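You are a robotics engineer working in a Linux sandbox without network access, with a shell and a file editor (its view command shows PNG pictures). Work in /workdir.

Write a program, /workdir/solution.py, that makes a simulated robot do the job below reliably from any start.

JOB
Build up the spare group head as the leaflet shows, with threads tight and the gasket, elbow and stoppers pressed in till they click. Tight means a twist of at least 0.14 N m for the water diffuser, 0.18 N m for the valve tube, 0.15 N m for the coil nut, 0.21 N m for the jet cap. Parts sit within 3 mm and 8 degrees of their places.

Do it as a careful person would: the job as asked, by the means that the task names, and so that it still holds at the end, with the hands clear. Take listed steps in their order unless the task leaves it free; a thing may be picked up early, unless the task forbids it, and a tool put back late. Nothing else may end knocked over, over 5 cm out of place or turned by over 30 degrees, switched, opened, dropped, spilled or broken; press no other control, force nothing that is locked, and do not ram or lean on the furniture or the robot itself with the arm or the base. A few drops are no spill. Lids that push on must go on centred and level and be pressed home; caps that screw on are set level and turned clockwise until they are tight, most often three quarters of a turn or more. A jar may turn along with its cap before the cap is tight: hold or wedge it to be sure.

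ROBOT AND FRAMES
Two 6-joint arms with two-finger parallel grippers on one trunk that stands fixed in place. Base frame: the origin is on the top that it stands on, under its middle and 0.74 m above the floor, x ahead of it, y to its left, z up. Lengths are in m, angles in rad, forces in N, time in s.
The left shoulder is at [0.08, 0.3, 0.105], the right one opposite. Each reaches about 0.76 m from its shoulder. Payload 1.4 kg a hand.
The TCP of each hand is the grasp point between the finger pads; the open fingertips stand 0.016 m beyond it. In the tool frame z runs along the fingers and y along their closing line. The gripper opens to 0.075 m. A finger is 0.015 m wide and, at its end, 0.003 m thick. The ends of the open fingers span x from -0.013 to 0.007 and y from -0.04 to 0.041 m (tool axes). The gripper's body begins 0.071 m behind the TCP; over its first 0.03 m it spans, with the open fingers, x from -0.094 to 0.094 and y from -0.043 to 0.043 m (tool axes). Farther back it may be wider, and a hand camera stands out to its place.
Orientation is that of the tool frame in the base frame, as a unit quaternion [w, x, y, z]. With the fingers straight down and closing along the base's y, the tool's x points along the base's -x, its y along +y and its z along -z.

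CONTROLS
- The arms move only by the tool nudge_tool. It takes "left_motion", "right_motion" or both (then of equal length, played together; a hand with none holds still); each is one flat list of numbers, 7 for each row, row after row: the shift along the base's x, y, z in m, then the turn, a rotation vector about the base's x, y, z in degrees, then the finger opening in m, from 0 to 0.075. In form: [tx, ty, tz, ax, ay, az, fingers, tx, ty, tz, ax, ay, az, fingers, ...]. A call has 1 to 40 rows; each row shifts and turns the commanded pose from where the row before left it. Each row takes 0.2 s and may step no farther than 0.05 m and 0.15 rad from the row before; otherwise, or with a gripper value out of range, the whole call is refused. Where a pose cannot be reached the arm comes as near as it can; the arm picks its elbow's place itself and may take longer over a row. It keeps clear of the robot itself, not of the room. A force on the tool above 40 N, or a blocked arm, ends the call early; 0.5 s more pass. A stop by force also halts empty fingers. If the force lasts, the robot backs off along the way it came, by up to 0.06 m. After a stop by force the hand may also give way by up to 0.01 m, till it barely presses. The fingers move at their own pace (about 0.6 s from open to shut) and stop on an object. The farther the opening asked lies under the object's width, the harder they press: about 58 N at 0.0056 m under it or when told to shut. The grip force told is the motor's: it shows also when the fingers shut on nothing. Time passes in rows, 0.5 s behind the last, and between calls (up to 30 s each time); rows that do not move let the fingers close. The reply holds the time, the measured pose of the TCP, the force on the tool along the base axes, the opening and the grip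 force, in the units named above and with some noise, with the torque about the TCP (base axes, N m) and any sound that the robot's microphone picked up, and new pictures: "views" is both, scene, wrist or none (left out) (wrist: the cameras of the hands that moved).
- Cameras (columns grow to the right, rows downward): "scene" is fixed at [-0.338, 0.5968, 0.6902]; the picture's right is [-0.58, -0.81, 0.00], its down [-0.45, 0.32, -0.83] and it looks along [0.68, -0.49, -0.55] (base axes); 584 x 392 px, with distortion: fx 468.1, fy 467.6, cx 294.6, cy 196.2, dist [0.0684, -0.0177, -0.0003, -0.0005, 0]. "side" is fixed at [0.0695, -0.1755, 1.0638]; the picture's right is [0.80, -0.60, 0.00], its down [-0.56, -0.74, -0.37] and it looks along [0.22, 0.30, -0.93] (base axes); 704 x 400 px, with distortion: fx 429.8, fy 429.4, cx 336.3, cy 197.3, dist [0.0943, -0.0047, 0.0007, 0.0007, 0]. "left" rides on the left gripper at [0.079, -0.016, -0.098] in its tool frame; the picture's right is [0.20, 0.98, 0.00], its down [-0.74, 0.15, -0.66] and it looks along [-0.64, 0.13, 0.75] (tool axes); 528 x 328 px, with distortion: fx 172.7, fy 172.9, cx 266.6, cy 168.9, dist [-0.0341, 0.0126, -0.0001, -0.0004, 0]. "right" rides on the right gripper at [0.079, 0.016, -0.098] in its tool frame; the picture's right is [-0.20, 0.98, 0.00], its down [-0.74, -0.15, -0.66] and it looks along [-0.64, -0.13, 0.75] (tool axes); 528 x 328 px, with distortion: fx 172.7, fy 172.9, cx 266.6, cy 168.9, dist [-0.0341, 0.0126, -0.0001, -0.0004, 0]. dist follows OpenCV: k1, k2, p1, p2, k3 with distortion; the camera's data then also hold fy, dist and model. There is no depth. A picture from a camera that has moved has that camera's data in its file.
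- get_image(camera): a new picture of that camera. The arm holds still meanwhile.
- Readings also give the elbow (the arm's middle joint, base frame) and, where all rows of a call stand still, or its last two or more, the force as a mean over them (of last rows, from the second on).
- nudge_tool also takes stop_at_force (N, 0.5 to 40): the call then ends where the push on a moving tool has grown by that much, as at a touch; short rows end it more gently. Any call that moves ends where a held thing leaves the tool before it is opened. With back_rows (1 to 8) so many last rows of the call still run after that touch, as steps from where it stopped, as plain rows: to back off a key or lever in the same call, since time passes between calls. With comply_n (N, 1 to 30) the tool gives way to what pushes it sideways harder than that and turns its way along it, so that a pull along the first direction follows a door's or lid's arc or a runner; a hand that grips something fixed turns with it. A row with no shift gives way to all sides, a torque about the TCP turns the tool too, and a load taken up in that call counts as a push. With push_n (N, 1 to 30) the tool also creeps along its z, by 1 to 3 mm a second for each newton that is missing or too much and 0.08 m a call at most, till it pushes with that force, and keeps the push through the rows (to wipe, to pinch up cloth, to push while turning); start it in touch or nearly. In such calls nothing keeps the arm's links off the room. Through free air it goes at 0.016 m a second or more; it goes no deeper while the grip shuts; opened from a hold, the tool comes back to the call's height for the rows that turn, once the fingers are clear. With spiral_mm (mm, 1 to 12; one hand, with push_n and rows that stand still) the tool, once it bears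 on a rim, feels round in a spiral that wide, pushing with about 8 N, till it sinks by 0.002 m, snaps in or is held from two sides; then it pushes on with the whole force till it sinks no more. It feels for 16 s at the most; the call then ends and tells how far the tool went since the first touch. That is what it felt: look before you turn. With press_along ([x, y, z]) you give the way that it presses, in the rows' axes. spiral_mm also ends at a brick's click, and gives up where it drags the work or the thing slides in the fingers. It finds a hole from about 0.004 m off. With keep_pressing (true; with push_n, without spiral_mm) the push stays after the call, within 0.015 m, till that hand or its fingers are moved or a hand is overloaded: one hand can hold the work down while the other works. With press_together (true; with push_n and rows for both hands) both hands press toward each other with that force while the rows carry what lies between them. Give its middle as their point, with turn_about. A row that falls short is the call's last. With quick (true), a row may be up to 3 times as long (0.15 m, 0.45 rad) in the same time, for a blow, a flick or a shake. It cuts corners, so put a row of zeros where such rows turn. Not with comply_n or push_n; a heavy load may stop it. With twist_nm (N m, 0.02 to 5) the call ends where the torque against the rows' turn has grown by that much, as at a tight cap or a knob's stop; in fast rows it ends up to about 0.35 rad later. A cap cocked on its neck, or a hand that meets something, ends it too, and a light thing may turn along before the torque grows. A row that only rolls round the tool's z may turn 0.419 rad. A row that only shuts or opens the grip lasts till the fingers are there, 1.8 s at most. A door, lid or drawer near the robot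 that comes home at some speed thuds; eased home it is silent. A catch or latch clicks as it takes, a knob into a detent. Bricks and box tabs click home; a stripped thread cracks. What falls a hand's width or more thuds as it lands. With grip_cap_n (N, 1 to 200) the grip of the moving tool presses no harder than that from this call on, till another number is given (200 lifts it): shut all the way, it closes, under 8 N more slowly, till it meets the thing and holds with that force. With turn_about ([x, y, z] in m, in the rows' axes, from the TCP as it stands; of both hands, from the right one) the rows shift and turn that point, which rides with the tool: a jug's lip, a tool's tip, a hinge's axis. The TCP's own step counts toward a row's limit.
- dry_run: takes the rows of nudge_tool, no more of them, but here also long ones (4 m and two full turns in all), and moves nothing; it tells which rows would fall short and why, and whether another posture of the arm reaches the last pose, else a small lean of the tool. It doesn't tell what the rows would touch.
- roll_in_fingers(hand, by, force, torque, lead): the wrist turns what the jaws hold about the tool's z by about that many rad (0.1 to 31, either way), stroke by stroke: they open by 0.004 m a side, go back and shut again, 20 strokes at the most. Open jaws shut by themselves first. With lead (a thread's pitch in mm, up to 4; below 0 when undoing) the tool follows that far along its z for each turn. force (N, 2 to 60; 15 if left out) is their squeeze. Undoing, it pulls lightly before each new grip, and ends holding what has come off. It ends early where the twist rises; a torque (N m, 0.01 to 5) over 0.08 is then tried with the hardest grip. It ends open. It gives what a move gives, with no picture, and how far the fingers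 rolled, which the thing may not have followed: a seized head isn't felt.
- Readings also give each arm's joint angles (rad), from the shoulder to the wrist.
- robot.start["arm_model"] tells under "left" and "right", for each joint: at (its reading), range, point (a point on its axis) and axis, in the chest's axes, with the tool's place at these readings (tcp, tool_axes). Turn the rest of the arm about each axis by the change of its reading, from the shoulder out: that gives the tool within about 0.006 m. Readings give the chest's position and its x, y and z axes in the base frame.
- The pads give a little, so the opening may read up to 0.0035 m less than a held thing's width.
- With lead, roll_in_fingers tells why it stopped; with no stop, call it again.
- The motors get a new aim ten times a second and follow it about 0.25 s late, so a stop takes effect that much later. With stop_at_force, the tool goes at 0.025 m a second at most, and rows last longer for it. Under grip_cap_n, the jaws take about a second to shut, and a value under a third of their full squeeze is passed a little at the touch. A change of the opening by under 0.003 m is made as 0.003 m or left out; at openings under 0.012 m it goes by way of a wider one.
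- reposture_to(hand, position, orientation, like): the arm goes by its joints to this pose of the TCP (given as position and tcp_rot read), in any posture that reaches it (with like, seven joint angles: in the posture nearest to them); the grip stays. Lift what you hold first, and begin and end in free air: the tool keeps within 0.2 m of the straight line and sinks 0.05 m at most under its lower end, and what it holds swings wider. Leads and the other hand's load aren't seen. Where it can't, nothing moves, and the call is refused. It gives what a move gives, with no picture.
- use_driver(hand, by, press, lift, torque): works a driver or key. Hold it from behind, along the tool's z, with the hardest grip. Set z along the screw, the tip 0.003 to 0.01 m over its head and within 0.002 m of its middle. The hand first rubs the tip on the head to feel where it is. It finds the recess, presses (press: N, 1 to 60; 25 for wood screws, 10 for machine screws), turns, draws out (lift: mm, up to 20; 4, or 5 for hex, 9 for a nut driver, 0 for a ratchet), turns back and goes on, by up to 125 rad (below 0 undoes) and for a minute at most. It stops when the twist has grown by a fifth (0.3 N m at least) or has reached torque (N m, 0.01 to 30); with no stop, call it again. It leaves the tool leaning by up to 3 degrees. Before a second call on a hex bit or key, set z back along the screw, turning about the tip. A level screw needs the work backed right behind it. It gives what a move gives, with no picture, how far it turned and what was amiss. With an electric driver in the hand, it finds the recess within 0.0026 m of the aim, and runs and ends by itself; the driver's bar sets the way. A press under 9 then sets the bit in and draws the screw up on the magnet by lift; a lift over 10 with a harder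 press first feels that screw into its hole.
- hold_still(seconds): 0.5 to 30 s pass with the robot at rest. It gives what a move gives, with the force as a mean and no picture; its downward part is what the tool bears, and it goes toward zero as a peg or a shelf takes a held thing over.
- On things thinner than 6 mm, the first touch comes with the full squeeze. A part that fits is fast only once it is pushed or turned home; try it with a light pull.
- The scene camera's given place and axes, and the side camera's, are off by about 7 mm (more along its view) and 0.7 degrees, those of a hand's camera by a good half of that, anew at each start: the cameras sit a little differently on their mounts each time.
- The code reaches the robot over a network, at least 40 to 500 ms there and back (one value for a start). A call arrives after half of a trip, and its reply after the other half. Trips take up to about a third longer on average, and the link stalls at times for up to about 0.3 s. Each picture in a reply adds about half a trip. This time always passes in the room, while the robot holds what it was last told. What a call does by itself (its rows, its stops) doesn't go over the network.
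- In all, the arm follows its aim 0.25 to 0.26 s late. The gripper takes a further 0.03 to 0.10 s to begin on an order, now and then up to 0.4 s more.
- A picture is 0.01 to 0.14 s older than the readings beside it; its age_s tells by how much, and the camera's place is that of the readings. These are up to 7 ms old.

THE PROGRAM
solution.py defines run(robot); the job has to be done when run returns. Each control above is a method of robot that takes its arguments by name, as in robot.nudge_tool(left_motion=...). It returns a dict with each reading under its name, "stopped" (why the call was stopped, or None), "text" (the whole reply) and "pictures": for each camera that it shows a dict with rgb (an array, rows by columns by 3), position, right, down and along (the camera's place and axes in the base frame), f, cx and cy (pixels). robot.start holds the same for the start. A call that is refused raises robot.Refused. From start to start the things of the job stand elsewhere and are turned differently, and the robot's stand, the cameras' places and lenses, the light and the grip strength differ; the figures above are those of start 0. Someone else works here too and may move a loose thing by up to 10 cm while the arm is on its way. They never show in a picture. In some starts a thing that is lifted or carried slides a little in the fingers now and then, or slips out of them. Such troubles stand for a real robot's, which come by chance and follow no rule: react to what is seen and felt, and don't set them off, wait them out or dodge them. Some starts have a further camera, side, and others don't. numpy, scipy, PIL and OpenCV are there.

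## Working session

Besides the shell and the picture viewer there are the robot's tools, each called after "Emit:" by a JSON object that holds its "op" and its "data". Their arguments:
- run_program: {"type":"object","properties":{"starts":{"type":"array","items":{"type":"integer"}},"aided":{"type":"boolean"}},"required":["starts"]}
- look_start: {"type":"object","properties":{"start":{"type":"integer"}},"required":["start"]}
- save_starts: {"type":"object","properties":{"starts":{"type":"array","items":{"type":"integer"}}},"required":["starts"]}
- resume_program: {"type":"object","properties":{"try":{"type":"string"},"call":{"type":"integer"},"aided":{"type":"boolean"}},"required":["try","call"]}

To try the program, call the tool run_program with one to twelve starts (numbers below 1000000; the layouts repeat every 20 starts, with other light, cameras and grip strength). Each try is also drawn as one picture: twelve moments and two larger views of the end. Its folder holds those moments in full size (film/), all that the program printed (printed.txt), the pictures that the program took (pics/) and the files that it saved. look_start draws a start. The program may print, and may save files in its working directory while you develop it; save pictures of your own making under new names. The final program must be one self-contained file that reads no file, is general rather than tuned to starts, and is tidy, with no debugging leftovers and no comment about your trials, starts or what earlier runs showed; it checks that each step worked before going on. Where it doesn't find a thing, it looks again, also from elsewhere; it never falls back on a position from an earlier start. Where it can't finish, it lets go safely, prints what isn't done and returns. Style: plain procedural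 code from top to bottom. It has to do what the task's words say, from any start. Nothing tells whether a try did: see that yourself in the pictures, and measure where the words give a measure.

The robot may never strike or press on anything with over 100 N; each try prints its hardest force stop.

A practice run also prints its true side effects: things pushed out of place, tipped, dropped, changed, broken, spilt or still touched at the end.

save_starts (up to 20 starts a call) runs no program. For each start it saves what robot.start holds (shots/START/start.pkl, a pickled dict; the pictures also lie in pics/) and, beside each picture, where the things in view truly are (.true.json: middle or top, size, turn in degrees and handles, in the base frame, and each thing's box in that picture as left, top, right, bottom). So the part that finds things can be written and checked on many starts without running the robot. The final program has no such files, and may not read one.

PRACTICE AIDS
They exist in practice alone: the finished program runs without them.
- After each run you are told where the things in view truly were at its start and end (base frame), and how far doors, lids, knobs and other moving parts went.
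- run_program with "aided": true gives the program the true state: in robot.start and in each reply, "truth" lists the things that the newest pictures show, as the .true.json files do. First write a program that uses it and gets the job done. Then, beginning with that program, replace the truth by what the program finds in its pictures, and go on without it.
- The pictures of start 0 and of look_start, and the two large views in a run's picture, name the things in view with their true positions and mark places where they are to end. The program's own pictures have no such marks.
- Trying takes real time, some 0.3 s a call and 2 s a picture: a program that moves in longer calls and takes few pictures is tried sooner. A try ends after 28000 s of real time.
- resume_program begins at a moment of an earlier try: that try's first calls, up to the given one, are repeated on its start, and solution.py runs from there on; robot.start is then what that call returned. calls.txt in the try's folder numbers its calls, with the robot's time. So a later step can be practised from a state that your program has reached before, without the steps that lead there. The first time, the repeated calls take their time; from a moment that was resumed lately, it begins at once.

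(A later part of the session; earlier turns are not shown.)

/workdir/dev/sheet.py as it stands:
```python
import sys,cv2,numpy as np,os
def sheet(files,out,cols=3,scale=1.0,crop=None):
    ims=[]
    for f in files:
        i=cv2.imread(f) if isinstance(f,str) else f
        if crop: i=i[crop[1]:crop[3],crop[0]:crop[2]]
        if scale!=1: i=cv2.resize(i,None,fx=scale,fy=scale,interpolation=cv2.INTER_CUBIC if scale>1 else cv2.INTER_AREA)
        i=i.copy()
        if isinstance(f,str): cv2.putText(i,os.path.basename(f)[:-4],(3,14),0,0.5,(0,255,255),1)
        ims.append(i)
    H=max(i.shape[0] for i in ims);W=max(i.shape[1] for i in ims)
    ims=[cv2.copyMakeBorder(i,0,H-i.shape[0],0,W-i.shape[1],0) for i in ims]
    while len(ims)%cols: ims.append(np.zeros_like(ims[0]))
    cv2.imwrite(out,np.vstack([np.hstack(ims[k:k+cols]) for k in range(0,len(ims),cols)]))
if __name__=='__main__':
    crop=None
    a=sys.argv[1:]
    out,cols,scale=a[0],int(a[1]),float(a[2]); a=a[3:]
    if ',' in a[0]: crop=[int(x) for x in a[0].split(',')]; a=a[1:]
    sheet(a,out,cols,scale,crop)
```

```bash
cd /workdir; cat dev/src/d_pictures.py
```

```text
# ---------------------------------------------------------------- pictures

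def new_view(hand, reply):
    picture = reply["pictures"][hand.name]
    view = SimpleNamespace(
        hand=hand, pose=read_pose(hand), angles=read_angles(hand), width=opening(hand),
        focal=np.array([picture["f"], picture["fy"]]), centre=np.array([picture["cx"], picture["cy"]]),
        lens=np.array(picture["dist"]), image=(255 * (picture["rgb"] / 255) ** 0.7).astype("f4"), blockers=[])
    view.grain = grain_of(view.image)
    aim_view(view)
    return view


def place_view(view):
    view.mount = view.hand.camera @ twist(job.state[view.hand.mount])
    view.tool = true_pose(view.hand, view.pose, view.angles)
    view.camera = view.tool @ view.mount


def aim_view(view):
    """Places the picture's camera by the present calibration, and finds the gripper and the table in it."""
    place_view(view)
    mask = np.zeros(view.image.shape[:2], "u1")
    hulls = [np.add(hull, [0, view.width / 2, 0]) * [1, side, 1] for hull in FINGER_HULLS for side in (1, -1)]
    for hull in hulls + [GRIPPER_HULL]:
        corners = pixels(view, moved(inv(view.mount), hull))
        cv2.fillConvexPoly(mask, cv2.convexHull(np.round(corners).astype("i4")), 1)
    mask[:2], mask[-2:], mask[:, :2], mask[:, -2:] = 1, 1, 1, 1
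    view.free = cv2.dilate(mask, np.ones((3, 3), "u1")) == 0
    if view.hand.tint is not None:
        tint = chroma(cv2.GaussianBlur(view.image, (0, 0), 0.7)) - view.hand.tint
        view.table = (150 * np.clip(1.2 - norm(tint, axis=2) / 0.17, 0, 1)).astype("f4")


def look(hand, *goals, rest=2, **options):
    return new_view(hand, move(hand, *goals, rest=rest, views="wrist", **options))


def grain_of(image):
    """A map of the picture's edges: the direction doubled as a complex number, the size up to one."""
    smooth = cv2.GaussianBlur(image, (0, 0), 0.6)
    across, down = (cv2.Scharr(smooth, cv2.CV_32F, k, 1 - k, scale=1 / 32) for k in (1, 0))
    energy = (across ** 2 + down ** 2).sum(2)
    floor = 9 + 3 * np.median(energy)
    return ((across + 1j * down) ** 2).sum(2) / (cv2.dilate(energy, np.ones((3, 3))) + floor)


def pixels(view, points):
    """Where points, given in the camera's frame, show in the picture."""
    depth = np.maximum(points[..., 2], 1e-3)
    x, y = points[..., 0] / depth, points[..., 1] / depth
    square = np.minimum(x * x + y * y, 6)
    k1, k2, p1, p2, k3 = view.lens
    gain = 1 + square * (k1 + square * (k2 + square * k3))
    bent = np.stack([x * gain + 2 * p1 * x * y + p2 * (square + 2 * x * x),
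                     y * gain + p1 * (square + 2 * y * y) + 2 * p2 * x * y], -1)
    return np.clip(bent * view.focal + view.centre, -3000, 3000)


def project(view, points):
    return pixels(view, moved(inv(view.camera), points))


def sample(image, spots, how=cv2.INTER_LINEAR):
    flat = np.asarray(spots, "f4").reshape(-1, 2)
    rows = np.resize(flat, (len(flat) // 1024 + 1, 1024, 2))
    found = cv2.remap(image, rows, None, how, borderMode=cv2.BORDER_REPLICATE)
    return found.reshape(-1, *image.shape[2:])[:len(flat)].reshape(*spots.shape[:-1], *image.shape[2:])


def nearest(image, spots):
    index = np.clip(spots + 0.5, 0, np.array(image.shape[1::-1]) - 1).astype(int)
    return image[index[..., 1], index[..., 0]]


def outline(view, shape, pose, spacing=2):
    """The shape's edges that the camera can see, as points and directions in the shape's frame."""
    eye = (inv(pose) @ view.camera)[:3, 3]
    step = max(0.8, spacing * norm(eye) / view.focal[0])
    edges = np.vstack([piece for solid in shape for piece in solid_edges(solid, eye, step)])
    edges = edges[~hidden(shape, eye, edges[:, :3])]
    return edges[visible(view, moved(pose, edges[:, :3]), shape)]


def visible(view, points, own=None):
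    """Which of the points none of the picture's blockers hides, apart from their own shape."""
    flat = points.reshape(-1, 3)
    clear = np.ones(len(flat), bool)
    for shape, pose in view.blockers:
        if shape is not own:
            clear &= ~hidden(shape, (inv(pose) @ view.camera)[:3, 3], moved(inv(pose), flat), 1)
    return clear.reshape(points.shape[:-1])


def trace(view, edges, into_camera):
    """The edge points' pixels and their normals in the picture."""
    points = edges[:, :3] @ np.swapaxes(into_camera[..., :3, :3], -1, -2) + into_camera[..., None, :3, 3]
    spots = pixels(view, points)
    along = pixels(view, points + 0.2 * edges[:, 3:] @ np.swapaxes(into_camera[..., :3, :3], -1, -2)) - spots
    along /= norm(along, axis=-1, keepdims=True) + 1e-9
    return points, spots, along[..., ::-1] * [-1, 1]


def agreement(view, edges, into_camera, free):
    """For each pose, how well the picture's edges agree with these, summed, and how many are in view."""
    _, spots, normals = trace(view, edges, into_camera)
    seen = nearest(free, spots)
    grain = sample(view.grain.view("f4").reshape(*free.shape, 2), spots)
    doubled = normals[..., 0] ** 2 - normals[..., 1] ** 2, 2 * normals[..., 0] * normals[..., 1]
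    return (seen * (grain[..., 0] * doubled[0] + grain[..., 1] * doubled[1])).sum(-1), seen.sum(-1)


def silhouette(view, shape, pose):
    """Where the shape's first solid borders on the table, as the camera sees it: points on the table."""
    eye, solid = (inv(pose) @ view.camera)[:3, 3], shape[0]
    top = eye[:2] + (solid.corners - eye[:2]) * eye[2] / (eye[2] - solid.high)
    foot = solid.corners - np.sign(solid.corners) * (TAPER if shape is TRAY else 0)
    hull = cv2.convexHull(np.vstack([top, foot]).astype("f4"))[:, 0]
    step = 3 * norm(eye) / view.focal[0]
    edges = np.vstack([line([*a, 0], [*b, 0], step) for a, b in zip(np.roll(hull, 1, 0), hull) if norm(a - b) > 2])
    return edges[~hidden(shape[1:], eye, edges[:, :3], 2) & visible(view, moved(pose, edges[:, :3]))]


def edge_equations(view, image, edges, into_camera, reach, free):
    """Normal equations for a twist of the shape that lays its edges on the nearest ones in the image, and the
    number of edge points that found one. In an image of one channel only edges that rise outward count."""
    points, spots, normals = trace(view, edges, into_camera)
    seen = nearest(free, spots)
    edges, points, spots, normals = edges[seen], points[seen], spots[seen], normals[seen]
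    if len(edges) < 3:
        return np.zeros((6, 6)), np.zeros(6), 0, 0
    offsets = np.arange(-reach - 1, reach + 1.1, 0.5)
    across = spots[:, None] + normals[:, None] * offsets[:, None]
    profile = sum(sample(image, across + k * normals[:, None, ::-1] * [-1, 1], cv2.INTER_CUBIC)
                  for k in (-0.7, 0, 0.7)) / 3
    slope = profile[:, 2:] - profile[:, :-2]
    slope = norm(slope, axis=2) if image.ndim == 3 else np.maximum(slope, 0)
    before, here, after, offsets = slope[:, :-2], slope[:, 1:-1], slope[:, 2:], offsets[2:-2]
    merit = (here > before) * (here >= after) * np.minimum(here, 60) ** 0.5 * np.exp(-(offsets / reach) ** 2)
    best = np.arange(len(edges)), merit.argmax(1)
    bend = np.minimum(before[best] - 2 * here[best] + after[best], -1e-6)
    miss = offsets[best[1]] + np.clip(0.25 * (before[best] - after[best]) / bend, -0.5, 0.5)
    weight = (merit[best] > 0) * np.clip((here[best] - 3) / 20, 0, 1) / (1 + (4 * miss / reach) ** 2) / 0.7 ** 2
    pull = np.stack([((pixels(view, points + 0.1 * axis) - spots) * normals).sum(1) / 0.1
                     for axis in into_camera[:3, :3].T], 1)
    slopes = np.c_[pull, np.cross(edges[:, :3], pull)]
    return slopes.T @ (slopes * weight[:, None]), slopes.T @ (weight * miss), weight.sum() * 0.7 ** 2, len(edges)


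def by_edges(view, shape, pose, reach):
    return edge_equations(view, view.image, outline(view, shape, pose), inv(view.camera) @ pose, reach, view.free)


def by_colour(view, shape, pose, reach):
    return edge_equations(view, view.table, silhouette(view, shape, pose), inv(view.camera) @ pose, reach, view.free)


def fit(views, shape, guess, doubt, reaches=(3, 2, 2, 1.5, 1.5), start=None, method=by_edges):
    """Lays a shape on the pictures. Returns its pose, the covariance and how well the edges agree."""
    pose, belief = guess if start is None else start, inv(doubt)
    for reach in reaches:
        square, pull = belief.copy(), -belief @ untwist(inv(guess) @ pose)
        for view in views:
            more = method(view, shape, pose, reach)
            square, pull = square + more[0], pull + more[1]
        pose = pose @ twist(np.linalg.solve(square, pull))
    if method is by_edges:
        total, count = np.ravel(scores(views, shape, pose, [pose]))
    else:
        total, count = more[2:]
    return SimpleNamespace(pose=pose, doubt=inv(square), total=total, count=count, match=total / (count + 10))


def scores(views, shape, typical, poses, spacing=2):
    """The agreement and the count of edge points for many poses that look much like the typical one."""
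    total, count = np.zeros(len(poses)), np.zeros(len(poses))
    for view in views:
        edges = outline(view, shape, typical, spacing)
        for first in range(0, len(poses) * (len(edges) > 0), 500):
            more = agreement(view, edges, inv(view.camera) @ np.array(poses[first:first + 500]), view.free)
            total[first:first + 500] += more[0]
            count[first:first + 500] += more[1]
    return total, count


def seek(views, shape, guess, xs, ys, yaws=(0,), zs=(0,), spacing=2):
    """The best of a grid of poses around the guess."""
    poses = [guess @ at(*offset) for offset in grid(xs, ys, zs, yaws)]
    total, count = scores(views, shape, guess, poses, spacing)
    return poses[np.argmax(total / np.sqrt(count + 10))]


def span(half, step):
    return step * np.arange(-round(half / step), round(half / step) + 1)


# ---------------------------------------------------------------- calibration

BODIES = {"head": slice(32, 35), "left tray": slice(35, 38), "right tray": slice(38, 41)}
JITTER = spread(0.6, 0.6, 0.6, 0.27, 0.27, 0.22)


def start_calibration():
    arm = np.r_[np.radians([1, 1, 1, 1.5, 1.5, 2]), 1.5, 1.5, 2.5, 3, 2.7, 2.7, 4.5, np.radians([0.3] * 3)]
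    job.state, job.doubt = np.zeros(41), np.diag(np.r_[arm, arm, np.ones(9)] ** 2)
    drift = arm * np.r_[[0.03] * 10, np.zeros(6)]
    job.drift = np.diag(np.r_[drift, drift, [0.1, 0.1, 0.0005] * 3] ** 2)


def body_pose(body):
    x, y, yaw = job.state[BODIES[body]]
    return at(x, y, 0, np.degrees(yaw))


def put_body(body, pose, sigma, angle):
    """Sets a body's place afresh, with this doubt in mm and degrees."""
    rows = BODIES[body]
    job.state[rows] = *pose[:2, 3], np.radians(yaw_of(pose))
    job.doubt[rows], job.doubt[:, rows] = 0, 0
    job.doubt[rows, rows] = np.diag([sigma, sigma, np.radians(angle)]) ** 2


def learn(slopes, prior, change, posterior):
    """Takes a fitted twist, whose prior was that of the state plus noise, into the state."""
    gain = job.doubt @ slopes.T @ inv(prior)
    job.state = job.state + gain @ change
    job.doubt = job.doubt - gain @ (prior - posterior) @ gain.T


def finger_edges(hand, width):
    pieces = []
    for side in (1, -1):
        for start, end in FINGER_EDGES[:2 if side == -hand.side and width < 70 else 3]:
            edges = line(np.add(start, [0, width / 2, 0]), np.add(end, [0, width / 2, 0]), 2.5)
            pieces.append(edges * [1, side, 1, 1, side, 1])
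    return np.vstack(pieces)


def calibrate_mount(hand, views):
    """Finds where the camera sits on the gripper, from the outline of the fingers."""
    everywhere = np.ones_like(views[0].free)
    mounts = np.array([hand.camera @ at(*offset) for offset in grid(span(9, 1), span(9, 1), span(14, 2))])
    merit = sum(agreement(view, finger_edges(hand, view.width)[::3], inv(mounts), everywhere)[0] for view in views)
    mount, belief = mounts[merit.argmax()], inv(spread(2.7, 2.7, 4.5, 0.3, 0.3, 0.3))
    for reach in (3, 2, 2, 1.5, 1.5, 1.5):
        square, pull, across = belief.copy(), -belief @ untwist(inv(hand.camera) @ mount), -carry_twist(mount)
        for view in views:
            more = edge_equations(view, view.image, finger_edges(hand, view.width), inv(mount), reach, everywhere)
            square += across.T @ more[0] @ across * 2 / len(views)
            pull += across.T @ more[1] * 2 / len(views)
        mount = mount @ twist(np.linalg.solve(square, pull))
    job.state[hand.mount] = untwist(inv(hand.camera) @ mount)
    job.doubt[hand.mount, hand.mount] = inv(square) + spread(0.2, 0.2, 0.3, 0.02, 0.02, 0.02)


def body_doubt(view, body):
    """How the body's pose, as it appears in the picture, depends on the state, and its covariance besides."""
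    hand, into = view.hand, inv(body_pose(body))
    slopes = np.zeros((6, len(job.state)))
    joints = chain(hand, view.angles + job.state[hand.errors][:6])[1]
    slopes[:, hand.errors] = -carry_twist(into) @ np.c_[joints, np.eye(6, 3), np.r_[view.tool[:3, 2], 0, 0, 0]]
    slopes[:, hand.mount] = -carry_twist(into @ view.camera)
    slopes[:2, BODIES[body]], slopes[5, BODIES[body]] = into[:2, :3] * [1, 1, 0], [0, 0, 1]
    noise = carry_twist(into @ view.tool)
    return slopes, noise @ JITTER @ noise.T


def observe(view, body):
    """Fits a body in one picture and learns from it. Returns the shift from where things near it are believed to be
    to where this camera sees them, or None if the body is not there."""
    job.doubt = job.doubt + job.drift
    place_view(view)
    slopes, noise = body_doubt(view, body)
    prior = slopes @ job.doubt @ slopes.T + 2 * noise
    found = fit([view], body_shape(body), body_pose(body), prior, (8, 5, 3, 2), method=by_colour)
    if body == "head":
        fits = [fit([view], built(), body_pose(body), prior, start=start) for start in (body_pose(body), found.pose)]
        found = max(fits, key=lambda one: one.total)
    change = untwist(inv(body_pose(body)) @ found.pose)
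    OBSERVED(view, body, found, change, change @ inv(prior) @ change)  #dev
    if found.match < 0.2 or change @ inv(prior) @ change > 100:
        return None
    seen = inv(view.camera) @ found.pose
    learn(slopes, prior, change, found.doubt)
    place_view(view)
    return view.camera @ seen @ inv(body_pose(body))
```

```bash
cd /workdir; cat dev/src/f_survey.py dev/src/f_tracing.py
```

```text
# ---------------------------------------------------------------- finding the head and the trays

# Where the left hand looks from: x, y, z, heading, lean, opening. The right hand does the mirror image.
LOOKOUTS = [(300, 300, 140, 0, 0, 75), (270, 460, 150, 0, 0, 75), (250, 480, 150, 70, 0, 75), (245, 330, 140, 20, 0, 30),
            (300, 360, 130, -85, 0, 75), (290, 170, 130, -100, 0, 75), (270, 140, 140, 0, 0, 75),
            (230, 100, 110, -40, 25, 30), (200, 100, 130, 20, 0, 75), (290, 260, 160, 40, 15, 75)]


def chroma(colours):
    """Green against red and blue against green, whatever the brightness."""
    return np.diff(np.log(colours + 8), axis=-1)


def map_points(z, every=2):
    rows, columns = np.mgrid[:CELLS[0]:every, :CELLS[1]:every]
    return np.dstack([CORNER[0] + CELL * columns, CORNER[1] + CELL * rows, z + 0 * rows])


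def glimpse(view, points, farthest=520):
    """The picture's colours at these points, and how much each counts."""
    ahead = moved(inv(view.camera), points)
    spots = pixels(view, ahead)
    distance = norm(ahead, axis=-1)
    weight = nearest(view.free, spots) * (ahead[..., 2] > 0.4 * distance) * (distance < farthest) * (250 / distance) ** 3
    return sample(view.image, spots), weight


def learn_tint(hand, views):
    """Notes the table's colour, which is the greenest around, as this hand's camera shows it."""
    points = grid(np.arange(120, 380, 8), np.arange(-500, 500, 8), [0])
    tints = np.vstack([chroma(colours[weight > 0]) for colours, weight in (glimpse(view, points) for view in views)])
    green = tints[:, 0] - tints[:, 1]
    hand.tint = np.median(tints[green > np.percentile(green, 70)], axis=0)
    for _ in range(3):
        hand.tint = np.median(tints[norm(tints - hand.tint, axis=1) < 0.06], axis=0)


def table_and_blue(view, points):
    """Whether the points look like the table, whether like the trays and the head's plate, and their weights."""
    colours, weight = glimpse(view, points)
    tint = chroma(colours) - view.hand.tint
    return norm(tint, axis=-1) < 0.075, (tint[..., 1] > 0.11) & (tint[..., 0] > -0.17), weight


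def colour_maps(views):
    total = np.zeros((3, *map_points(0).shape[:2]), "f4")
    for view in views:
        table, blue, weight = table_and_blue(view, map_points(4))
        total += weight * np.array([table, blue, 1 + 0 * weight])
    return total[:2] / (total[2] + 0.05), total[2] / (total[2] + 0.05)


def best_rectangle(inside, around, halves, allowed):
    """The pose of the rectangle that is best filled by one map and framed by the other."""
    offsets = 2 * CELL * np.dstack(np.mgrid[-42:43, -42:43][::-1])
    best = -np.inf, None
    for yaw in range(-90, 90, 4):
        beyond = (np.abs(offsets @ at(yaw=yaw)[:2, :2]) - halves).max(2)
        kernels = [mask / mask.sum() for mask in (beyond < 0, (beyond > 0) & (beyond < 20))]
        merit = allowed * (cv2.filter2D(inside, -1, kernels[0]) + cv2.filter2D(around, -1, kernels[1]) / 2)
        cell = np.unravel_index(merit.argmax(), merit.shape)
        best = max(best, (merit[cell], at(*map_points(0)[cell], yaw)), key=lambda choice: choice[0])
    return best[1]


def body_shape(body):
    return built() if body == "head" else TRAY


def in_sight(view, body):
    """How much of the body the picture shows, weighted by how near it is."""
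    corners = body_shape(body)[0].corners
    points = grid(*np.linspace(corners.min(0), corners.max(0), 9).T, [10])
    return np.minimum(glimpse(view, moved(body_pose(body), points))[1], 1).mean()


def adjust(views, bodies, method, reaches):
    """Fits the calibration and the bodies' places to all the pictures at once."""
    belief, before = inv(job.doubt), job.state
    for reach in reaches:
        square, pull = belief.copy(), belief @ (before - job.state)
        for view in views:
            place_view(view)
            for body in bodies:
                if in_sight(view, body) > 0.05:
                    slopes, noise = body_doubt(view, body)
                    more = method(view, body_shape(body), body_pose(body), reach)
                    share = slopes.T @ inv(more[0] @ noise + np.eye(6) * max(1, reach / 2) ** 2 * 4)
                    square, pull = square + share @ more[0] @ slopes, pull + share @ more[1]
        job.state = job.state + np.linalg.solve(square, pull)
    job.doubt = inv(square)
    for view in views:
        place_view(view)


def likeness(views, body, pose, method):
    """How well a body that is put at this pose can be laid on the three pictures that show it best."""
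    total = 0
    put_body(body, pose, 10, 4)
    for view in sorted(views, key=lambda view: -in_sight(view, body))[:3]:
        slopes, noise = body_doubt(view, body)
        total += fit([view], body_shape(body), pose, slopes @ job.doubt @ slopes.T + noise, (25, 20, 12, 8, 5, 3), method=method).total
    return total


def find_bodies(views, bodies, radius):
    """Finds these bodies afresh, this far from where they were: roughly by colour, then exactly by their edges."""
    (table, blue), known = colour_maps(views)
    points, filled = map_points(0), known - table + blue / 2
    near = (points[..., 0] > 150) & (points[..., 0] < 420)
    for body, side in (("left tray", 1), ("right tray", -1), ("head", 0)):
        if body in bodies:
            allowed = near & (side * points[..., 1] > 60 if side else np.abs(points[..., 1]) < 300)
            allowed &= norm(points - body_pose(body)[:3, 3], axis=2) < radius
            rough = best_rectangle(blue if side else filled, table, body_shape(body)[0].corners.max(0), allowed)
            ways = [rough, rough @ at(yaw=90)][:1 + abs(side)]
            put_body(body, max(ways, key=lambda pose: likeness(views, body, pose, by_colour)), 15, 6)
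        filled[(np.abs(moved(inv(body_pose(body)), points)[..., :2]) < TRAY[0].corners.max(0)).all(2)] = 0
    adjust(views, bodies, by_colour, (30, 25, 20, 15, 10, 7, 5, 4, 3))
    if "head" in bodies:
        near = [view for view in views if in_sight(view, "head") > 0.15]
        ways = [sum(fit([view], built(), body_pose("head") @ at(yaw=yaw), spread(2, 2, 2, 0.5, 0.5, 0.5)).total
                    for view in near) for yaw in (0, 180)]
        job.state[BODIES["head"]][2] += np.pi * np.argmax(ways)
        adjust(near, ["head"], by_edges, (3, 2, 2))
    for view in views:
        place_view(view)


def within(body, points, grow=0):
    half = body_shape(body)[0].corners.max(0)
    return (np.abs(moved(inv(body_pose(body)), points)[..., :2]) < half + grow).all(-1)


def map_ground(views):
    """Maps the furniture: whatever else covers the table, and the bench that begins behind its far edge."""
    points, votes = map_points(0, 1), 0
    for view in views:
        table, _, weight = table_and_blue(view, points)
        votes += table * np.minimum(weight, 0.5)
    table = cv2.morphologyEx((votes > 0.3).astype("u1"), cv2.MORPH_OPEN, round_kernel(10))
    _, labels, sizes, _ = cv2.connectedComponentsWithStats(table)
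    table = labels == 1 + sizes[1:, cv2.CC_STAT_AREA].argmax()
    x, y = points[..., 0], points[..., 1]
    ends = [np.median((x * table).max(1)[np.abs(y[:, 0] - middle) < 150]) for middle in (-200, 200)]
    beyond = x - np.mean(ends) - y * (ends[1] - ends[0]) / 400
    covered = ~table & (beyond < 0) & (x > 130) & ~np.any([within(body, points, 8) for body in BODIES], axis=0)
    covered = cv2.dilate(cv2.morphologyEx(covered.astype("u1"), cv2.MORPH_OPEN, round_kernel(50)), round_kernel(10))
    inside = CELL * cv2.distanceTransform(covered, cv2.DIST_L2, 3)
    job.ground = np.maximum(covered * np.clip(38 + inside / 2, 48, 105), 400 * (beyond > 22)).astype("f4")
    job.bare = (job.ground == 0) & (beyond < 0) & (x > 110)


def steady(view):
    """Shifts the picture's camera a little, so that the bodies in it lie exactly where they are known to be."""
    belief, tool, shift = inv(2 * JITTER), view.tool, np.zeros(6)
    bodies = [body for body in BODIES if in_sight(view, body) > 0.05]
    for reach in (5, 3, 2):
        square, pull = belief.copy(), -belief @ shift
        for body in bodies:
            across = -carry_twist(inv(body_pose(body)) @ view.tool)
            more = by_colour(view, body_shape(body), body_pose(body), reach)
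            square, pull = square + across.T @ more[0] @ across / 2, pull + across.T @ more[1] / 2
        shift += np.linalg.solve(square, pull)
        view.tool = tool @ twist(shift)
        view.camera = view.tool @ view.mount


def best_views(views, place, most=5):
    points = place + grid([-12, 12], [-12, 12], [12])
    weights = [(glimpse(view, points)[1] * visible(view, points)).mean() for view in views]
    return [views[index] for index in np.argsort(weights)[::-1][:most] if weights[index] > 0.2]


# ---------------------------------------------------------------- finding the parts

MIDDLE = np.array([280, 0, 0])
LIKELY, SURE = 0.36, 0.55


def height_of(name):
    return max(solid.high for solid in SHAPES[name] if solid.frame is None)


def girth_of(name):
    return max(solid.radius for solid in SHAPES[name])


def period_of(name):
    """After how many degrees a part looks the same again; nought if it is round."""
    return next(360 if how.keyed else how.turn for how in LEAFLET if how.name == name)


def support(points):
    """The height of what a part would stand on."""
    return np.select([within("head", points), within("left tray", points) | within("right tray", points)],
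                     [HEAD[0].high, FLOOR], 0)


def hue(views, name, poses):
    """How well the colours fit the part's own in each pose, from nought to one."""
    solid, own = SHAPES[name][0], np.array(TINTS.get(name, PLAIN))
    radius = (solid.hole + solid.radius) / 2 if solid.hole else solid.radius * (0.75 if name == "valve tube" else 0.4)
    spots = circle(solid.middle, radius, solid.high - 1, 99)[::2, :3]
    points = spots @ np.swapaxes(poses[:, :3, :3], 1, 2) + poses[:, None, :3, 3]
    total, count = np.zeros(len(poses)), 1
    for view in views:
        colours, weight = glimpse(view, points)
        weight = weight * visible(view, points)
        miss = norm(chroma(colours) - view.hand.tint - own, axis=-1) / (0.05 + 0.3 * norm(own - PLAIN))
        total, count = total + ((weight > 0) * np.exp(-miss ** 2 / 2)).sum(1), count + (weight > 0).sum(1)
    return total / count


def resting(name, tilt):
    """The pose of a part that is tipped by this angle and rests on a level top, with its middle over the origin."""
    pose = twist([0, 0, 0, 0, np.radians(tilt), 0]) @ at(z=-height_of(name) / 2)
    return raised(pose, -min(moved(pose, rim_points(solid))[:, 2].min() for solid in SHAPES[name]))


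def on_its_side(name):
    return resting(name, 98 if name == "valve tube" else 90)


def ways_to_rest(name, tumbled):
    """The poses in which a part may rest on a level top at the origin."""
    ways = [at(yaw=yaw) for yaw in {0: [0], 60: [0, 30], 360: [0, 22, 45, 67]}[period_of(name)]]
    if tumbled:
        return ([at(yaw=yaw) @ on_its_side(name) for yaw in range(0, 360, 15)]
                + [way @ resting(name, 180) for way in ways if name in TOP_HEAVY])
    return ways + [at(z=PEG_TOP - FLOOR)] * (height_of(name) < 4)


def polish(views, name, pose, sigma=2):
    """Lays a part that rests at a known height on the pictures."""
    shape, period, standing = SHAPES[name], period_of(name), abs(pose[2, 2]) > 0.7
    place, turned = at(*pose[:3, 3]), at(*-pose[:3, 3]) @ pose
    yaws = wrap(np.arange(0, period or 1, 7.5), period or 1) if standing else span(10, 5)
    for _ in range(2):
        tries = [place @ at(*shift) @ turned for shift in grid(span(1.5 * sigma, 1), span(1.5 * sigma, 1))]
        total, count = scores(views, shape, place @ turned, tries, 3)
        place = at(*tries[np.argmax(total / np.sqrt(count + 10))][:3, 3])
        if len(yaws) == 1:
            break
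        tries = [at(yaw=yaw) @ turned for yaw in yaws]
        turned = max(tries, key=lambda turn: np.subtract(*scores(views, shape, place @ turn, [place @ turn], 3) * np.c_[1, 0.1].T))
        yaws = span(5, 5)
    level = carry_twist(inv(turned))
    doubt = level @ spread(sigma, sigma, 0.5, 0.3, 0.3, 5 if period or not standing else 0.01) @ level.T
    found = fit(views, shape, place @ turned, doubt, (2, 1.5, 1.5))
    found.merit = found.match + 0.35 * hue(views, name, found.pose[None])[0]
    return found


def either_way_up(views, name, pose):
    """Lays a part on the pictures; one that can stand on its head is tried both ways up."""
    poses = [pose]
    if name in TOP_HEAVY and abs(pose[2, 2]) > 0.7:
        poses.append(pose @ resting(name, 180))
    return max((polish(views, name, one) for one in poses), key=lambda found: found.total / np.sqrt(found.count + 10))


def vacant(part, places):
    """Whether the other parts leave room for this one at these places."""
    free = np.ones(len(places), bool)
    for other in job.parts:
        if other is not part and other.pose is not None:
            apart = norm(places[:, :2] - middle_of(other)[:2], axis=1)
            free &= apart > girth_of(other.name) * 0.8 + girth_of(part.name) * 0.7
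    return free


def free_places(part, middle, radius):
    """The places near the middle where the part may stand."""
    places = grid(span(radius, 3), span(radius, 3), [0]) + [*middle[:2], 0]
    places = places[nearest(job.bare, cells(places))]
    places[:, 2] = support(places)
    barred = within("head", places, -8)
    if part.handled:
        barred = hidden(built()[1:], np.array([0, 0, 1e5]), moved(inv(body_pose("head")), places), 3)
    return places[vacant(part, places) & ~barred]


def middle_of(part):
    return moved(part.pose, [0, 0, height_of(part.name) / 2])


def sightings(views, part, places, tumbled=False, most=5):
    """The likeliest poses of the part among these places, the best first."""
    shape, rough = SHAPES[part.name], []
    tiles, labels = np.unique(places[:, :2] // 75, axis=0, return_inverse=True)
    for label in range(len(tiles)):
        own = places[labels.ravel() == label]
        near = best_views(views, own.mean(0), 4)
        for way in ways_to_rest(part.name, tumbled) if near else []:
            poses = np.tile(way, (len(own), 1, 1))
            poses[:, :3, 3] += own
            colour = hue(near, part.name, poses)
            poses, colour = poses[colour > 0.12], colour[colour > 0.12]
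            if len(poses):
                total, count = scores(near, shape, at(*own.mean(0)) @ way, poses, max(3, girth_of(part.name) / 3))
                merit = total / (count + 10) + 0.2 * colour
                rough += [(merit[index], poses[index]) for index in np.argsort(-merit)[:12]]
    found = []
    for _, pose in sorted(rough, key=lambda choice: -choice[0]):
        if len(found) < most and all(norm(pose[:3, 3] - other.pose[:3, 3]) > 7 for other in found):
            found.append(either_way_up(best_views(views, pose[:3, 3]), part.name, pose))
    return sorted(found, key=lambda one: -one.merit)


def candidates(views, part, middle, radius):
    """The likeliest poses of the part near the middle, upright or tumbled, the best first."""
    places = free_places(part, middle, radius)
    found = sightings(views, part, places)
    if height_of(part.name) > girth_of(part.name) * 1.3 and (part.handled or not found or found[0].merit < SURE):
        found += sightings(views, part, places, tumbled=True)
    return sorted(found, key=lambda one: -one.merit)


def find_parts(views, parts):
    """Shares out the sightings among these parts so that they agree best all told."""
    offers = [(found, row) for row, part in enumerate(parts) for found in candidates(views, part, MIDDLE, 700)]
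    offers = sorted((offer for offer in offers if offer[0].merit > LIKELY), key=lambda offer: -offer[0].merit)
    places = np.array([moved(found.pose, [0, 0, height_of(parts[row].name) / 2])[:2] for found, row in offers])
    merits, chosen = np.zeros((len(parts), len(offers))), {}
    for place, (found, row) in zip(places[::-1], offers[::-1]):
        site = np.argmax(norm(places - place, axis=1) < 16)
        merits[row, site], chosen[row, site] = found.merit, found
    for row, site in sorted(zip(*linear_sum_assignment(-merits)), key=lambda pair: -merits[pair]):
        if merits[row, site] and vacant(parts[row], chosen[row, site].pose[None, :3, 3])[0]:
            parts[row].pose = chosen[row, site].pose
            FOUND(parts[row], chosen[row, site])  #dev


def prepare(views):
    """Makes the pictures ready for finding parts in them."""
    for view in views:
        steady(view)
        view.blockers = [(built(), body_pose("head"))] + rims()
    return views


def survey():
    """Looks the table over with both hands, calibrates them, and finds the head, the trays and the parts."""
    views = [new_view(hand, job.reply) for hand in job.hands]
    for hand in job.hands:
        own = []
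        for x, y, z, heading, lean, width in LOOKOUTS:
            own.append(look(hand, posture([x, hand.side * y, z], hand.side * heading, lean), width=width, pace=45))
        move(hand, parking(hand), pace=45)
        calibrate_mount(hand, own[:5])
        for view in own:
            aim_view(view)
        learn_tint(hand, own)
        views += own
    for view in views:
        aim_view(view)
    find_bodies(views, BODIES, 1000)
    map_ground(views)
    prepare(views)
    for names in BY_SIZE:
        find_parts(views, [part for part in job.parts if part.name in names])


def look_around(places, turns=(-70, 0, 70)):
    """Pictures of these places from several sides, each by the nearest empty hand."""
    views = []
    for place, turn in itertools.product(places, turns):
        hand = min(job.hands, key=lambda hand: (hand.held is not None, norm(place[:2] - hand.base)))
        radial = bearing(place[:2] - hand.base)
        choices = grid(np.arange(170, 520, 25), span(30, 7.5), place[2] + np.array([80, 100, 125, 155]), [-15, 0, 15, 30])
        poses = np.array([posture(polar(hand, out, radial + swing, z, 0)[:3, 3], radial + turn, lean)
                          for out, swing, z, lean in choices])
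        ahead = (inv(poses @ hand.camera) @ [*place, 1])[:, :3]
        cost = norm(ahead, axis=1) + 250 * norm(ahead / norm(ahead, axis=1)[:, None] - [0, -0.3, 0.954], axis=1)
        map_room(hand, least=50)
        cost[~(reach_margin(hand, poses) > 3) | (clearance(hand, poses, 75, 2) < 5)] = np.inf
        if np.isfinite(cost.min()):
            views.append(new_view(hand, travel(hand, poses[cost.argmin()], 75, rest=2, views="wrist")))
    return views


def find_again(body):
    """Finds a body that has been moved, and takes along the parts that were on it."""
    before = body_pose(body)
    riders = [part for part in job.parts if part.pose is not None and within(body, middle_of(part))]
    find_bodies(look_around(before[:3, 3] + grid([0], [-70, 70], [30])), [body], 140)
    if body != "head":
        put_body(body, body_pose(body) @ at(yaw=180 * (before[:2, 0] @ body_pose(body)[:2, 0] < 0)), 1.5, 0.7)
    for part in riders:
        part.pose = body_pose(body) @ inv(before) @ part.pose
    note("  found again", body, (body_pose(body) - before)[:2, 3].round(), round(yaw_of(inv(before) @ body_pose(body))))  #dev


def search_views(places):
    """Looks round these places, and goes after any body that is not where it was."""
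    views = look_around([np.array([*place[:2], 15]) for place in places])
    for body in BODIES:
        showing = [view for view in views if in_sight(view, body) > 0.25]
        if showing and all(observe(view, body) is None for view in showing):
            find_again(body)
    return prepare(views)


def look_for(part):
    """Searches for a part ever more widely from where it was last, and looks closely at whatever resembles it."""
    part.pose, last, best = None, part.last, SimpleNamespace(merit=LIKELY, pose=None)
    ring = last + np.array([[0, 130, 0], [0, -130, 0], [-100, 0, 0]])
    everywhere = grid([250], [-480, -330, -170, 0, 170, 330, 480], [0])
    for places, radius in (([last], 125), (ring, 250), (everywhere, 1000)):
        for found in candidates(search_views(places), part, last, radius)[:3]:
            place = found.pose[:3, 3]
            if len(places) == 1 and norm((place - last)[:2]) < 5:
                found.merit += 0.12
            elif found.merit > 0.3 and (len(places) > 1 or norm((place - last)[:2]) > 45):
                found = max(candidates(search_views([place]), part, place, 25), key=lambda one: one.merit, default=best)
            note("  candidate", found.pose if found.pose is None else found.pose[:3, 3].round(), "%.2f" % found.merit, true_local(part.name))  #dev
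            best = max(best, found, key=lambda one: one.merit)
            if best.merit > SURE:
                break
        if best.merit > SURE:
            break
    if best.pose is None:
        raise Trouble("the %s is nowhere to be seen" % part.name)
    part.pose, part.seen_closely = best.pose, True
    FOUND(part, best)  #dev


def sight_head(view):
    """Returns the head's pose as this picture shows it."""
    shift = observe(view, "head")
    if shift is None:
        believed = body_pose("head")
        put_body("head", seek([view], built(), believed, span(18, 2), span(18, 2), span(9, 1.5), spacing=6), 2, 1)
        shift = observe(view, "head")
        if shift is None:
            put_body("head", believed, 2, 1)
            job.head_lost = True
            raise Trouble("the head is not where it was")
    return shift @ body_pose("head")
```

```bash
cd /workdir; cat dev/t50.py dev/t51.py; cat dev/tools.py; cat dev/build.py
```

```text
from tools import *
run,n=sys.argv[1],int(sys.argv[2])
resume(None,run,n);log={e[0]:e[3] for e in load('/workdir/runs/'+run+'/log.pkl')};job.reply={**job.reply,**log[n]}
hand=[h for h in job.hands if h.held][0];part=hand.held
print('head',body_pose('head')[:3,3],yaw_of(body_pose('head')));W=where(hand);print('now',W[:3,3],yaw_of(W),180-tilt_of(W),np.degrees(solve_arm(hand,W)),reach_margin(hand,W))
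for seat in seats(part)[:1]:
  for h in(0,8,approach_of(part.how),approach_of(part.how)+8,approach_of(part.how)+14):
    g=raised(seat@inv(part.grip),h);G=in_reach(hand,g);map_room(hand,part)
    print(h,g[:3,3],yaw_of(g),180-tilt_of(g),np.degrees(solve_arm(hand,g)),reach_margin(hand,g),reach_margin(hand,G),[clearance(hand,G[None],35,m,l) for m in(0,1,2) for l in(None,load_points(hand))])
print('start room',[clearance(hand,W[None],35,m,l) for m in(0,1,2) for l in(None,load_points(hand))])
for least,margin in((32,2),(0,1)):
    map_room(hand,part,least=least);load=load_points(hand)
    print(route(hand,G,opening(hand),margin))
    for S in(raised(W,120),raised(W,80),polar(hand,320,-40,180,25),polar(hand,320,-60,180,25),polar(hand,240,-40,190,20),raised(G,25)):
        for a,b in((W,S),(S,G)):
            P=np.array(steps(hand,a,b,8));print('  %.1f %.1f'%(reach_margin(hand,P).min(),clearance(hand,P,35,margin,load).min()),end='')
        print()
P=np.array(steps(hand,polar(hand,320,-60,180,25),G,8));print(np.c_[np.degrees(solve_arm(hand,P)),clearance(hand,P,35,1,load)][::2].round())
from tools import *
for run,n in [('046_start37',562),('046_start37',586),('046_start36',201),('046_start36',215)]:
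    resume(None,run,n);log={e[0]:e[3] for e in load('/workdir/runs/'+run+'/log.pkl')};job.reply={**job.reply,**log[n]}
    hs=[h for h in job.hands if h.held]
    if not hs: print('not held');continue
    hand=hs[0];part=hand.held;G=in_reach(hand,raised(seats(part)[0]@inv(part.grip),approach_of(part.how)+14))
    for least,margin in((32,2),(0,1)):
        map_room(hand,part,least=least);t=time.time();r=route(hand,G,opening(hand),margin);print(run,n,'%.1fs'%(time.time()-t),r and [(*s[:3,3].round(),round(yaw_of(s))) for s in r])
run,n='046_start37',586
resume(None,run,n);log={e[0]:e[3] for e in load('/workdir/runs/'+run+'/log.pkl')};job.reply={**job.reply,**log[n]}
hand=job.left;part=hand.held;G=in_reach(hand,raised(seats(part)[0]@inv(part.grip),approach_of(part.how)+14));map_room(hand,part);L=load_points(hand)
print(G[:3,3],yaw_of(G),reach_margin(hand,G),clearance(hand,G[None],35,1,L))
for S in waypoints(hand,[G])[72:]:
    P=np.array(steps(hand,G,S,8));print(S[:3,3].round(),round(yaw_of(S)),reach_margin(hand,S).round(),reach_margin(hand,P).min().round(),clearance(hand,P,35,1,L).min().round())
import sys,os,pickle,json,glob,copy
sys.path.insert(0,'/workdir/dev')
import build
for _f in sorted(glob.glob('/workdir/dev/src/*.py')): exec(compile(open(_f).read(),_f,'exec'),globals())
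from sheet import sheet
np.set_printoptions(precision=2,suppress=True,linewidth=170)
def load(fn):
    out=[];f=open(fn,'rb')
    while True:
        try: out.append(pickle.load(f))
        except EOFError: return out
def offline(start):
    start_job(SimpleNamespace(start=start));del job.robot;job.left,job.right=job.hands
def view_of(r,h):
    job.reply={**job.reply,**r};return new_view(getattr(job,h),r)
def draw(view,items,scale=3,crop=None,rot=True,label=''):
    im=np.clip(view.image[...,::-1],0,255).astype('u1');x0=y0=0
    if crop is not None:
        x0,y0,x1,y1=[int(v) for v in crop];x0,y0=int(np.clip(x0,-300,528)),int(np.clip(y0,-300,328));x1,y1=x0+int(crop[2]-crop[0]),y0+int(crop[3]-crop[1])
        im=cv2.copyMakeBorder(im,400,400,400,400,0)[y0+400:y1+400,x0+400:x1+400]
    im=cv2.resize(im,None,fx=scale,fy=scale,interpolation=cv2.INTER_CUBIC)
    for k,it in enumerate(items):
        if isinstance(it,tuple):
            uv=project(view,moved(it[1],outline(view,it[0],it[1],2.5)[:,:3]));uv=uv[nearest(view.free,uv)]
        else: uv=it
        for u in uv:
            if np.abs(u).max()<2500: cv2.circle(im,tuple((((u-[x0,y0]+.5)*scale-.5)*16).astype(int)),12,[(255,0,255),(0,0,255),(0,255,255),(255,255,0)][k%4],-1,cv2.LINE_AA,4)
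    if rot: im=cv2.rotate(im,cv2.ROTATE_180)
    if label: cv2.putText(im,label,(2,12),0,.45,(0,255,255),1)
    return im
def around(view,items,point,half=30,size=240,label=''):
    u=project(view,np.array(point,float));return draw(view,items,size/(2*half),(u[0]-half,u[1]-half,u[0]+half,u[1]+half),label=label)
class Logged:
    """Passes calls to the robot and keeps them in log.pkl."""
    def __init__(s,robot,first=0): s.r=robot;s.n=first;s.Refused=robot.Refused;s.start=robot.start;s.put('start',{},robot.start)
    def put(s,name,kw,r):
        r={**r,'pictures':{k:v for k,v in r.get('pictures',{}).items() if name!='start' or k in('left','right')}}
        with open('log.pkl','ab') as f: pickle.dump((s.n,name,kw,r),f)
    def __getattr__(s,name):
        def call(**kw):
            snap(s.n);r=getattr(s.r,name)(**kw);s.n+=1;s.put(name,kw,r)
            t=extra_text(r);job.truths=(getattr(job,'truths',[])+[r['truth']])[-1:] if r.get('truth') else getattr(job,'truths',[])
            if t: note(f'  #{s.n} {name}:',t)
            return r
        return call
def extra_text(r): return ' | '.join(l for l in r['text'].split('\n') if not l.startswith(('clock','left_','right_','chest','left joints','right joints','truth','stops so far')))
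def note(*a):
    if not hasattr(job,'robot'): return print(*a)
    with open('notes.txt','a') as f: print(*a,file=f)
def checkpoint(name):
    d={k:v for k,v in vars(job).items() if k not in('robot','views')};d['reply']={k:v for k,v in job.reply.items() if k!='pictures'}
    pickle.dump((job.robot.n,d),open(f'cp_{name}.pkl','wb'));note('CHECKPOINT',name,'call',job.robot.n)
def restore(robot,path):
    n,d=pickle.load(open('/workdir/runs/'+path,'rb'));vars(job).update(d);job.robot=Logged(robot,n);job.reply={**job.reply,**robot.start}
def truth(name,r=None):
    t=(r or job.reply).get('truth');t=t.get('things',t) if isinstance(t,dict) else t
    return [x for x in t or [] if x['name']==name]
def show(hand,tag=''):
    W=where(hand);e=untwist(read_pose(hand)@inv(hand.aim))[3:]
    note(f'#{job.robot.n}',tag,hand.name[0],W[:3,3].round(1),'lag',(read_pose(hand)[:3,3]-hand.aim[:3,3]).round(1),np.degrees(e).round(1),'F',force(hand),'M',job.reply[hand.name+'_wrist_torque'],'w',round(opening(hand),1),job.reply[hand.name+'_grasp_force'])
def save(im,name): cv2.imwrite(name+'.png',im)
DBG=[]
def DEBUG(view,part,found,tag):
    t=truth(part.name);P=found.pose;c=moved(P,[0,0,max(s.high for s in SHAPES[part.name])/2])
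    if t: t=min(t,key=lambda t:norm(1000*np.array(t['centre'])-c))
    note(f'  {tag} m{found.match:.2f} n{found.count:.0f}',*(['err',(c-1000*np.array(t['centre'])).round(1),'yaw %.0f tilt %.1f/%d'%(wrap(yaw_of(P)-t['yaw']),tilt_of(P),t['tilt'])] if t else []))
    half=max(s.radius for s in SHAPES[part.name])*1.5+18
    DBG.append(around(view,[(SHAPES[part.name],P)],c,half,260,f'{job.robot.n} {tag} {found.match:.2f}'))
def true_local(name,r=None):
    if not truth(name,r): return ''
    H=truth('spare group head',r) or [job.true_head];job.true_head=H=H[0];H=at(1000*H['centre'][0],1000*H['centre'][1],0,H['yaw'])
    return ' '.join('<%.1f %.1f z%d-%d y%d t%d>'%(*moved(inv(H),1000*np.array(t['centre']))[:2],*np.round(1000*np.array(t['foot_top_z'])),round(wrap(t['yaw']-yaw_of(H))),t['tilt']) for t in truth(name,r))
def true_parts(things):
    out=[]
    for t in things:
        if t['name'] in SHAPES:
            P=at(1000*t['centre'][0],1000*t['centre'][1],1000*t['foot_top_z'][0],t['yaw'])
            P=P@at(y={'solenoid coil':5,'drain elbow':-6.5}.get(t['name'],0));out.append(SimpleNamespace(name=t['name'],pose=P))
    return out
def part_named(name,k=0): return [p for p in job.parts if p.name==name][k]

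def snap(n):
    d={k:v for k,v in vars(job).items() if k not in('robot','views','heights','ground','bare','truths')};d['reply']={k:v for k,v in job.reply.items() if k!='pictures'}
    with open('snaps.pkl','ab') as f: pickle.dump((n,d),f)
    if hasattr(job,'bare') and not os.path.exists('ground.pkl'): pickle.dump((job.ground,job.bare),open('ground.pkl','wb'))
def survey_log(k):
    """Start, views and true things of a logged survey."""
    log=load((glob.glob('/workdir/runs/03[12]_start%d/log.pkl'%k))[0]);start=log[0][3];offline(start);views=[];T={}
    for n,nm,kw,r in log:
        job.reply={**job.reply,**r}
        for h in('left','right'):
            if h in r['pictures']: views.append(new_view(getattr(job,h),r))
        t=r.get('truth') or [];t=t.get('things',t) if isinstance(t,dict) else t
        for x in t: T[x['name'],tuple(np.round(x['centre'],2))]=x
    return views,list(T.values())
def VERBOSE(*a): pass
def true_head(T):
    H=[t for t in T if t['name']=='spare group head'][0];return at(1000*H['centre'][0],1000*H['centre'][1],0,H['yaw'])
def calibrated(k):
    views,T=survey_log(k);job.state,job.doubt,job.left.tint,job.right.tint=pickle.load(open(f'/tmp/cal/{k}.pkl','rb'))
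    for v in views: aim_view(v)
    return views,T
def local_truth(views,T):
    """True parts, moved into the estimated world by a shift per tray that fits best."""
    parts=true_parts(T);G=body_pose('head')@inv(true_head(T))
    for side in(1,-1):
        own=[p for p in parts if side*(p.pose[1,3]-body_pose('head')[1,3])>0];sh=grid(span(20,1.5),span(20,1.5));tot=0
        for p in own:
            p.pose=G@p.pose
            if p.name in('water diffuser','valve seal','blue gasket','coil nut','coil washer','copper ring'):
                tot=tot+scores(best_views(views,p.pose[:3,3]),SHAPES[p.name],p.pose,[at(*s)@p.pose for s in sh],4)[0]
        for p in own: p.pose=at(*sh[tot.argmax()])@p.pose
    return parts

def FOUND(part,found):
    if hasattr(job,'robot'): note('  found',part.name,middle_of(part).round(),'tilt %.0f merit %.2f'%(tilt_of(part.pose),found.merit))
def OBSERVED(view,body,found,change,chi):
    note('   obs',body,'m%.2f n%d'%(found.match,found.count),np.r_[change[:3],np.degrees(change[3:])].round(1),'chi %.0f'%chi)
import time,traceback
def STEP(p): job.current=p;note('STEP',p.name,job.robot.n,'clock',job.reply['clock'],time.strftime('%H:%M:%S'))
def DONE(p): note('DONE',p.name,true_local(p.name));flush(8,p.name)
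def flush(cols=8,name='end'):
    snap(job.robot.n)
    if DBG: sheet(DBG,'dbg_%03d_%s.png'%(job.robot.n,name.replace(' ','_')),min(cols,len(DBG)))
    DBG.clear()
def my_start(): return int(os.getcwd().split('start')[-1])
def dev_run(robot):
    try: run(Logged(robot))
    except Exception: note('FAILED',traceback.format_exc()[-1200:]);raise
    finally: flush();note('END',job.robot.n,job.reply['clock'],[p.name for p in job.parts])
def resume(robot,run,n):
    """State just before call n+1 of that run (e.g. '034_start3')."""
    run='/workdir/runs/'+run;d=dict(load(run+'/snaps.pkl'))[n];vars(job).update(d)
    job.ground,job.bare=pickle.load(open(run+'/ground.pkl','rb'));job.left,job.right=job.hands
    for p in job.parts: p.how=min([h for h in LEAFLET if h.name==p.name],key=lambda h:abs(h.seat[1,3]-p.how.seat[1,3]))
    for p in job.parts: p.askew=getattr(p,'askew',False);p.misses=getattr(p,'misses',0)
    for s in job.added: s.frame=getattr(s,'frame',None)
    for h in job.hands: h.aim,h.width=vars(h).pop('last_aim',h.aim),vars(h).pop('last_width',h.width)
    if robot: job.robot=Logged(robot,n);job.reply={**job.reply,**robot.start}
def dev_resume(robot,run,n,count=99):
    resume(robot,run,n)
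    try:
        for p in list(job.parts)[:count]: STEP(p);fit_part(p);DONE(p)
        finish()
    except Exception: note('FAILED',traceback.format_exc()[-1200:])
    finally: flush();note('END',job.robot.n,job.reply['clock'],[p.name for p in job.parts])
_LOGS={}
def view_at(run,n,hand=None):
    """The picture of call n with the job's state just after it."""
    d='/workdir/runs/'+run
    if run not in _LOGS: _LOGS.clear();_LOGS[run]=({e[0]:e[3] for e in load(d+'/log.pkl')},dict(load(d+'/snaps.pkl')))
    log,snaps=_LOGS[run];vars(job).update(snaps[n]);job.left,job.right=job.hands;job.reply={**job.reply,**log[n]}
    for s in job.added: s.frame=getattr(s,'frame',None)
    return new_view(getattr(job,hand or list(log[n]['pictures'])[0]),log[n])
def surveyed(k):
    """The survey's views and job state of layout k, as t29 left them."""
    views,T=survey_log(k);d=pickle.load(open(f'/tmp/cal/j{k}.pkl','rb'));hands=job.hands
    for h,g in zip(hands,d['hands']): h.tint=g.tint
    for key in('state','doubt','ground','bare'): setattr(job,key,d[key])
    for p,q in zip(job.parts,d['parts']): p.pose=q.pose
    for v in views: aim_view(v)
    return prepare(views),T
import glob,os,sys,re
d=os.path.dirname(os.path.abspath(__file__))
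def source(): return ''.join(open(f).read() for f in sorted(glob.glob(d+'/src/*.py')))
def final():
    s=''.join(l for l in source().splitlines(True) if not l.rstrip().endswith('#dev'))
    s=re.sub(r'\n+(# -{20,})',r'\n\n\n\1',s)
    return s.rstrip('\n')+'\n'
if __name__=='__main__':
    s=final();compile(s,'solution.py','exec');open(sys.argv[1] if len(sys.argv)>1 else d+'/sol.py','w').write(s);print(s.count('\n'),'lines')
```

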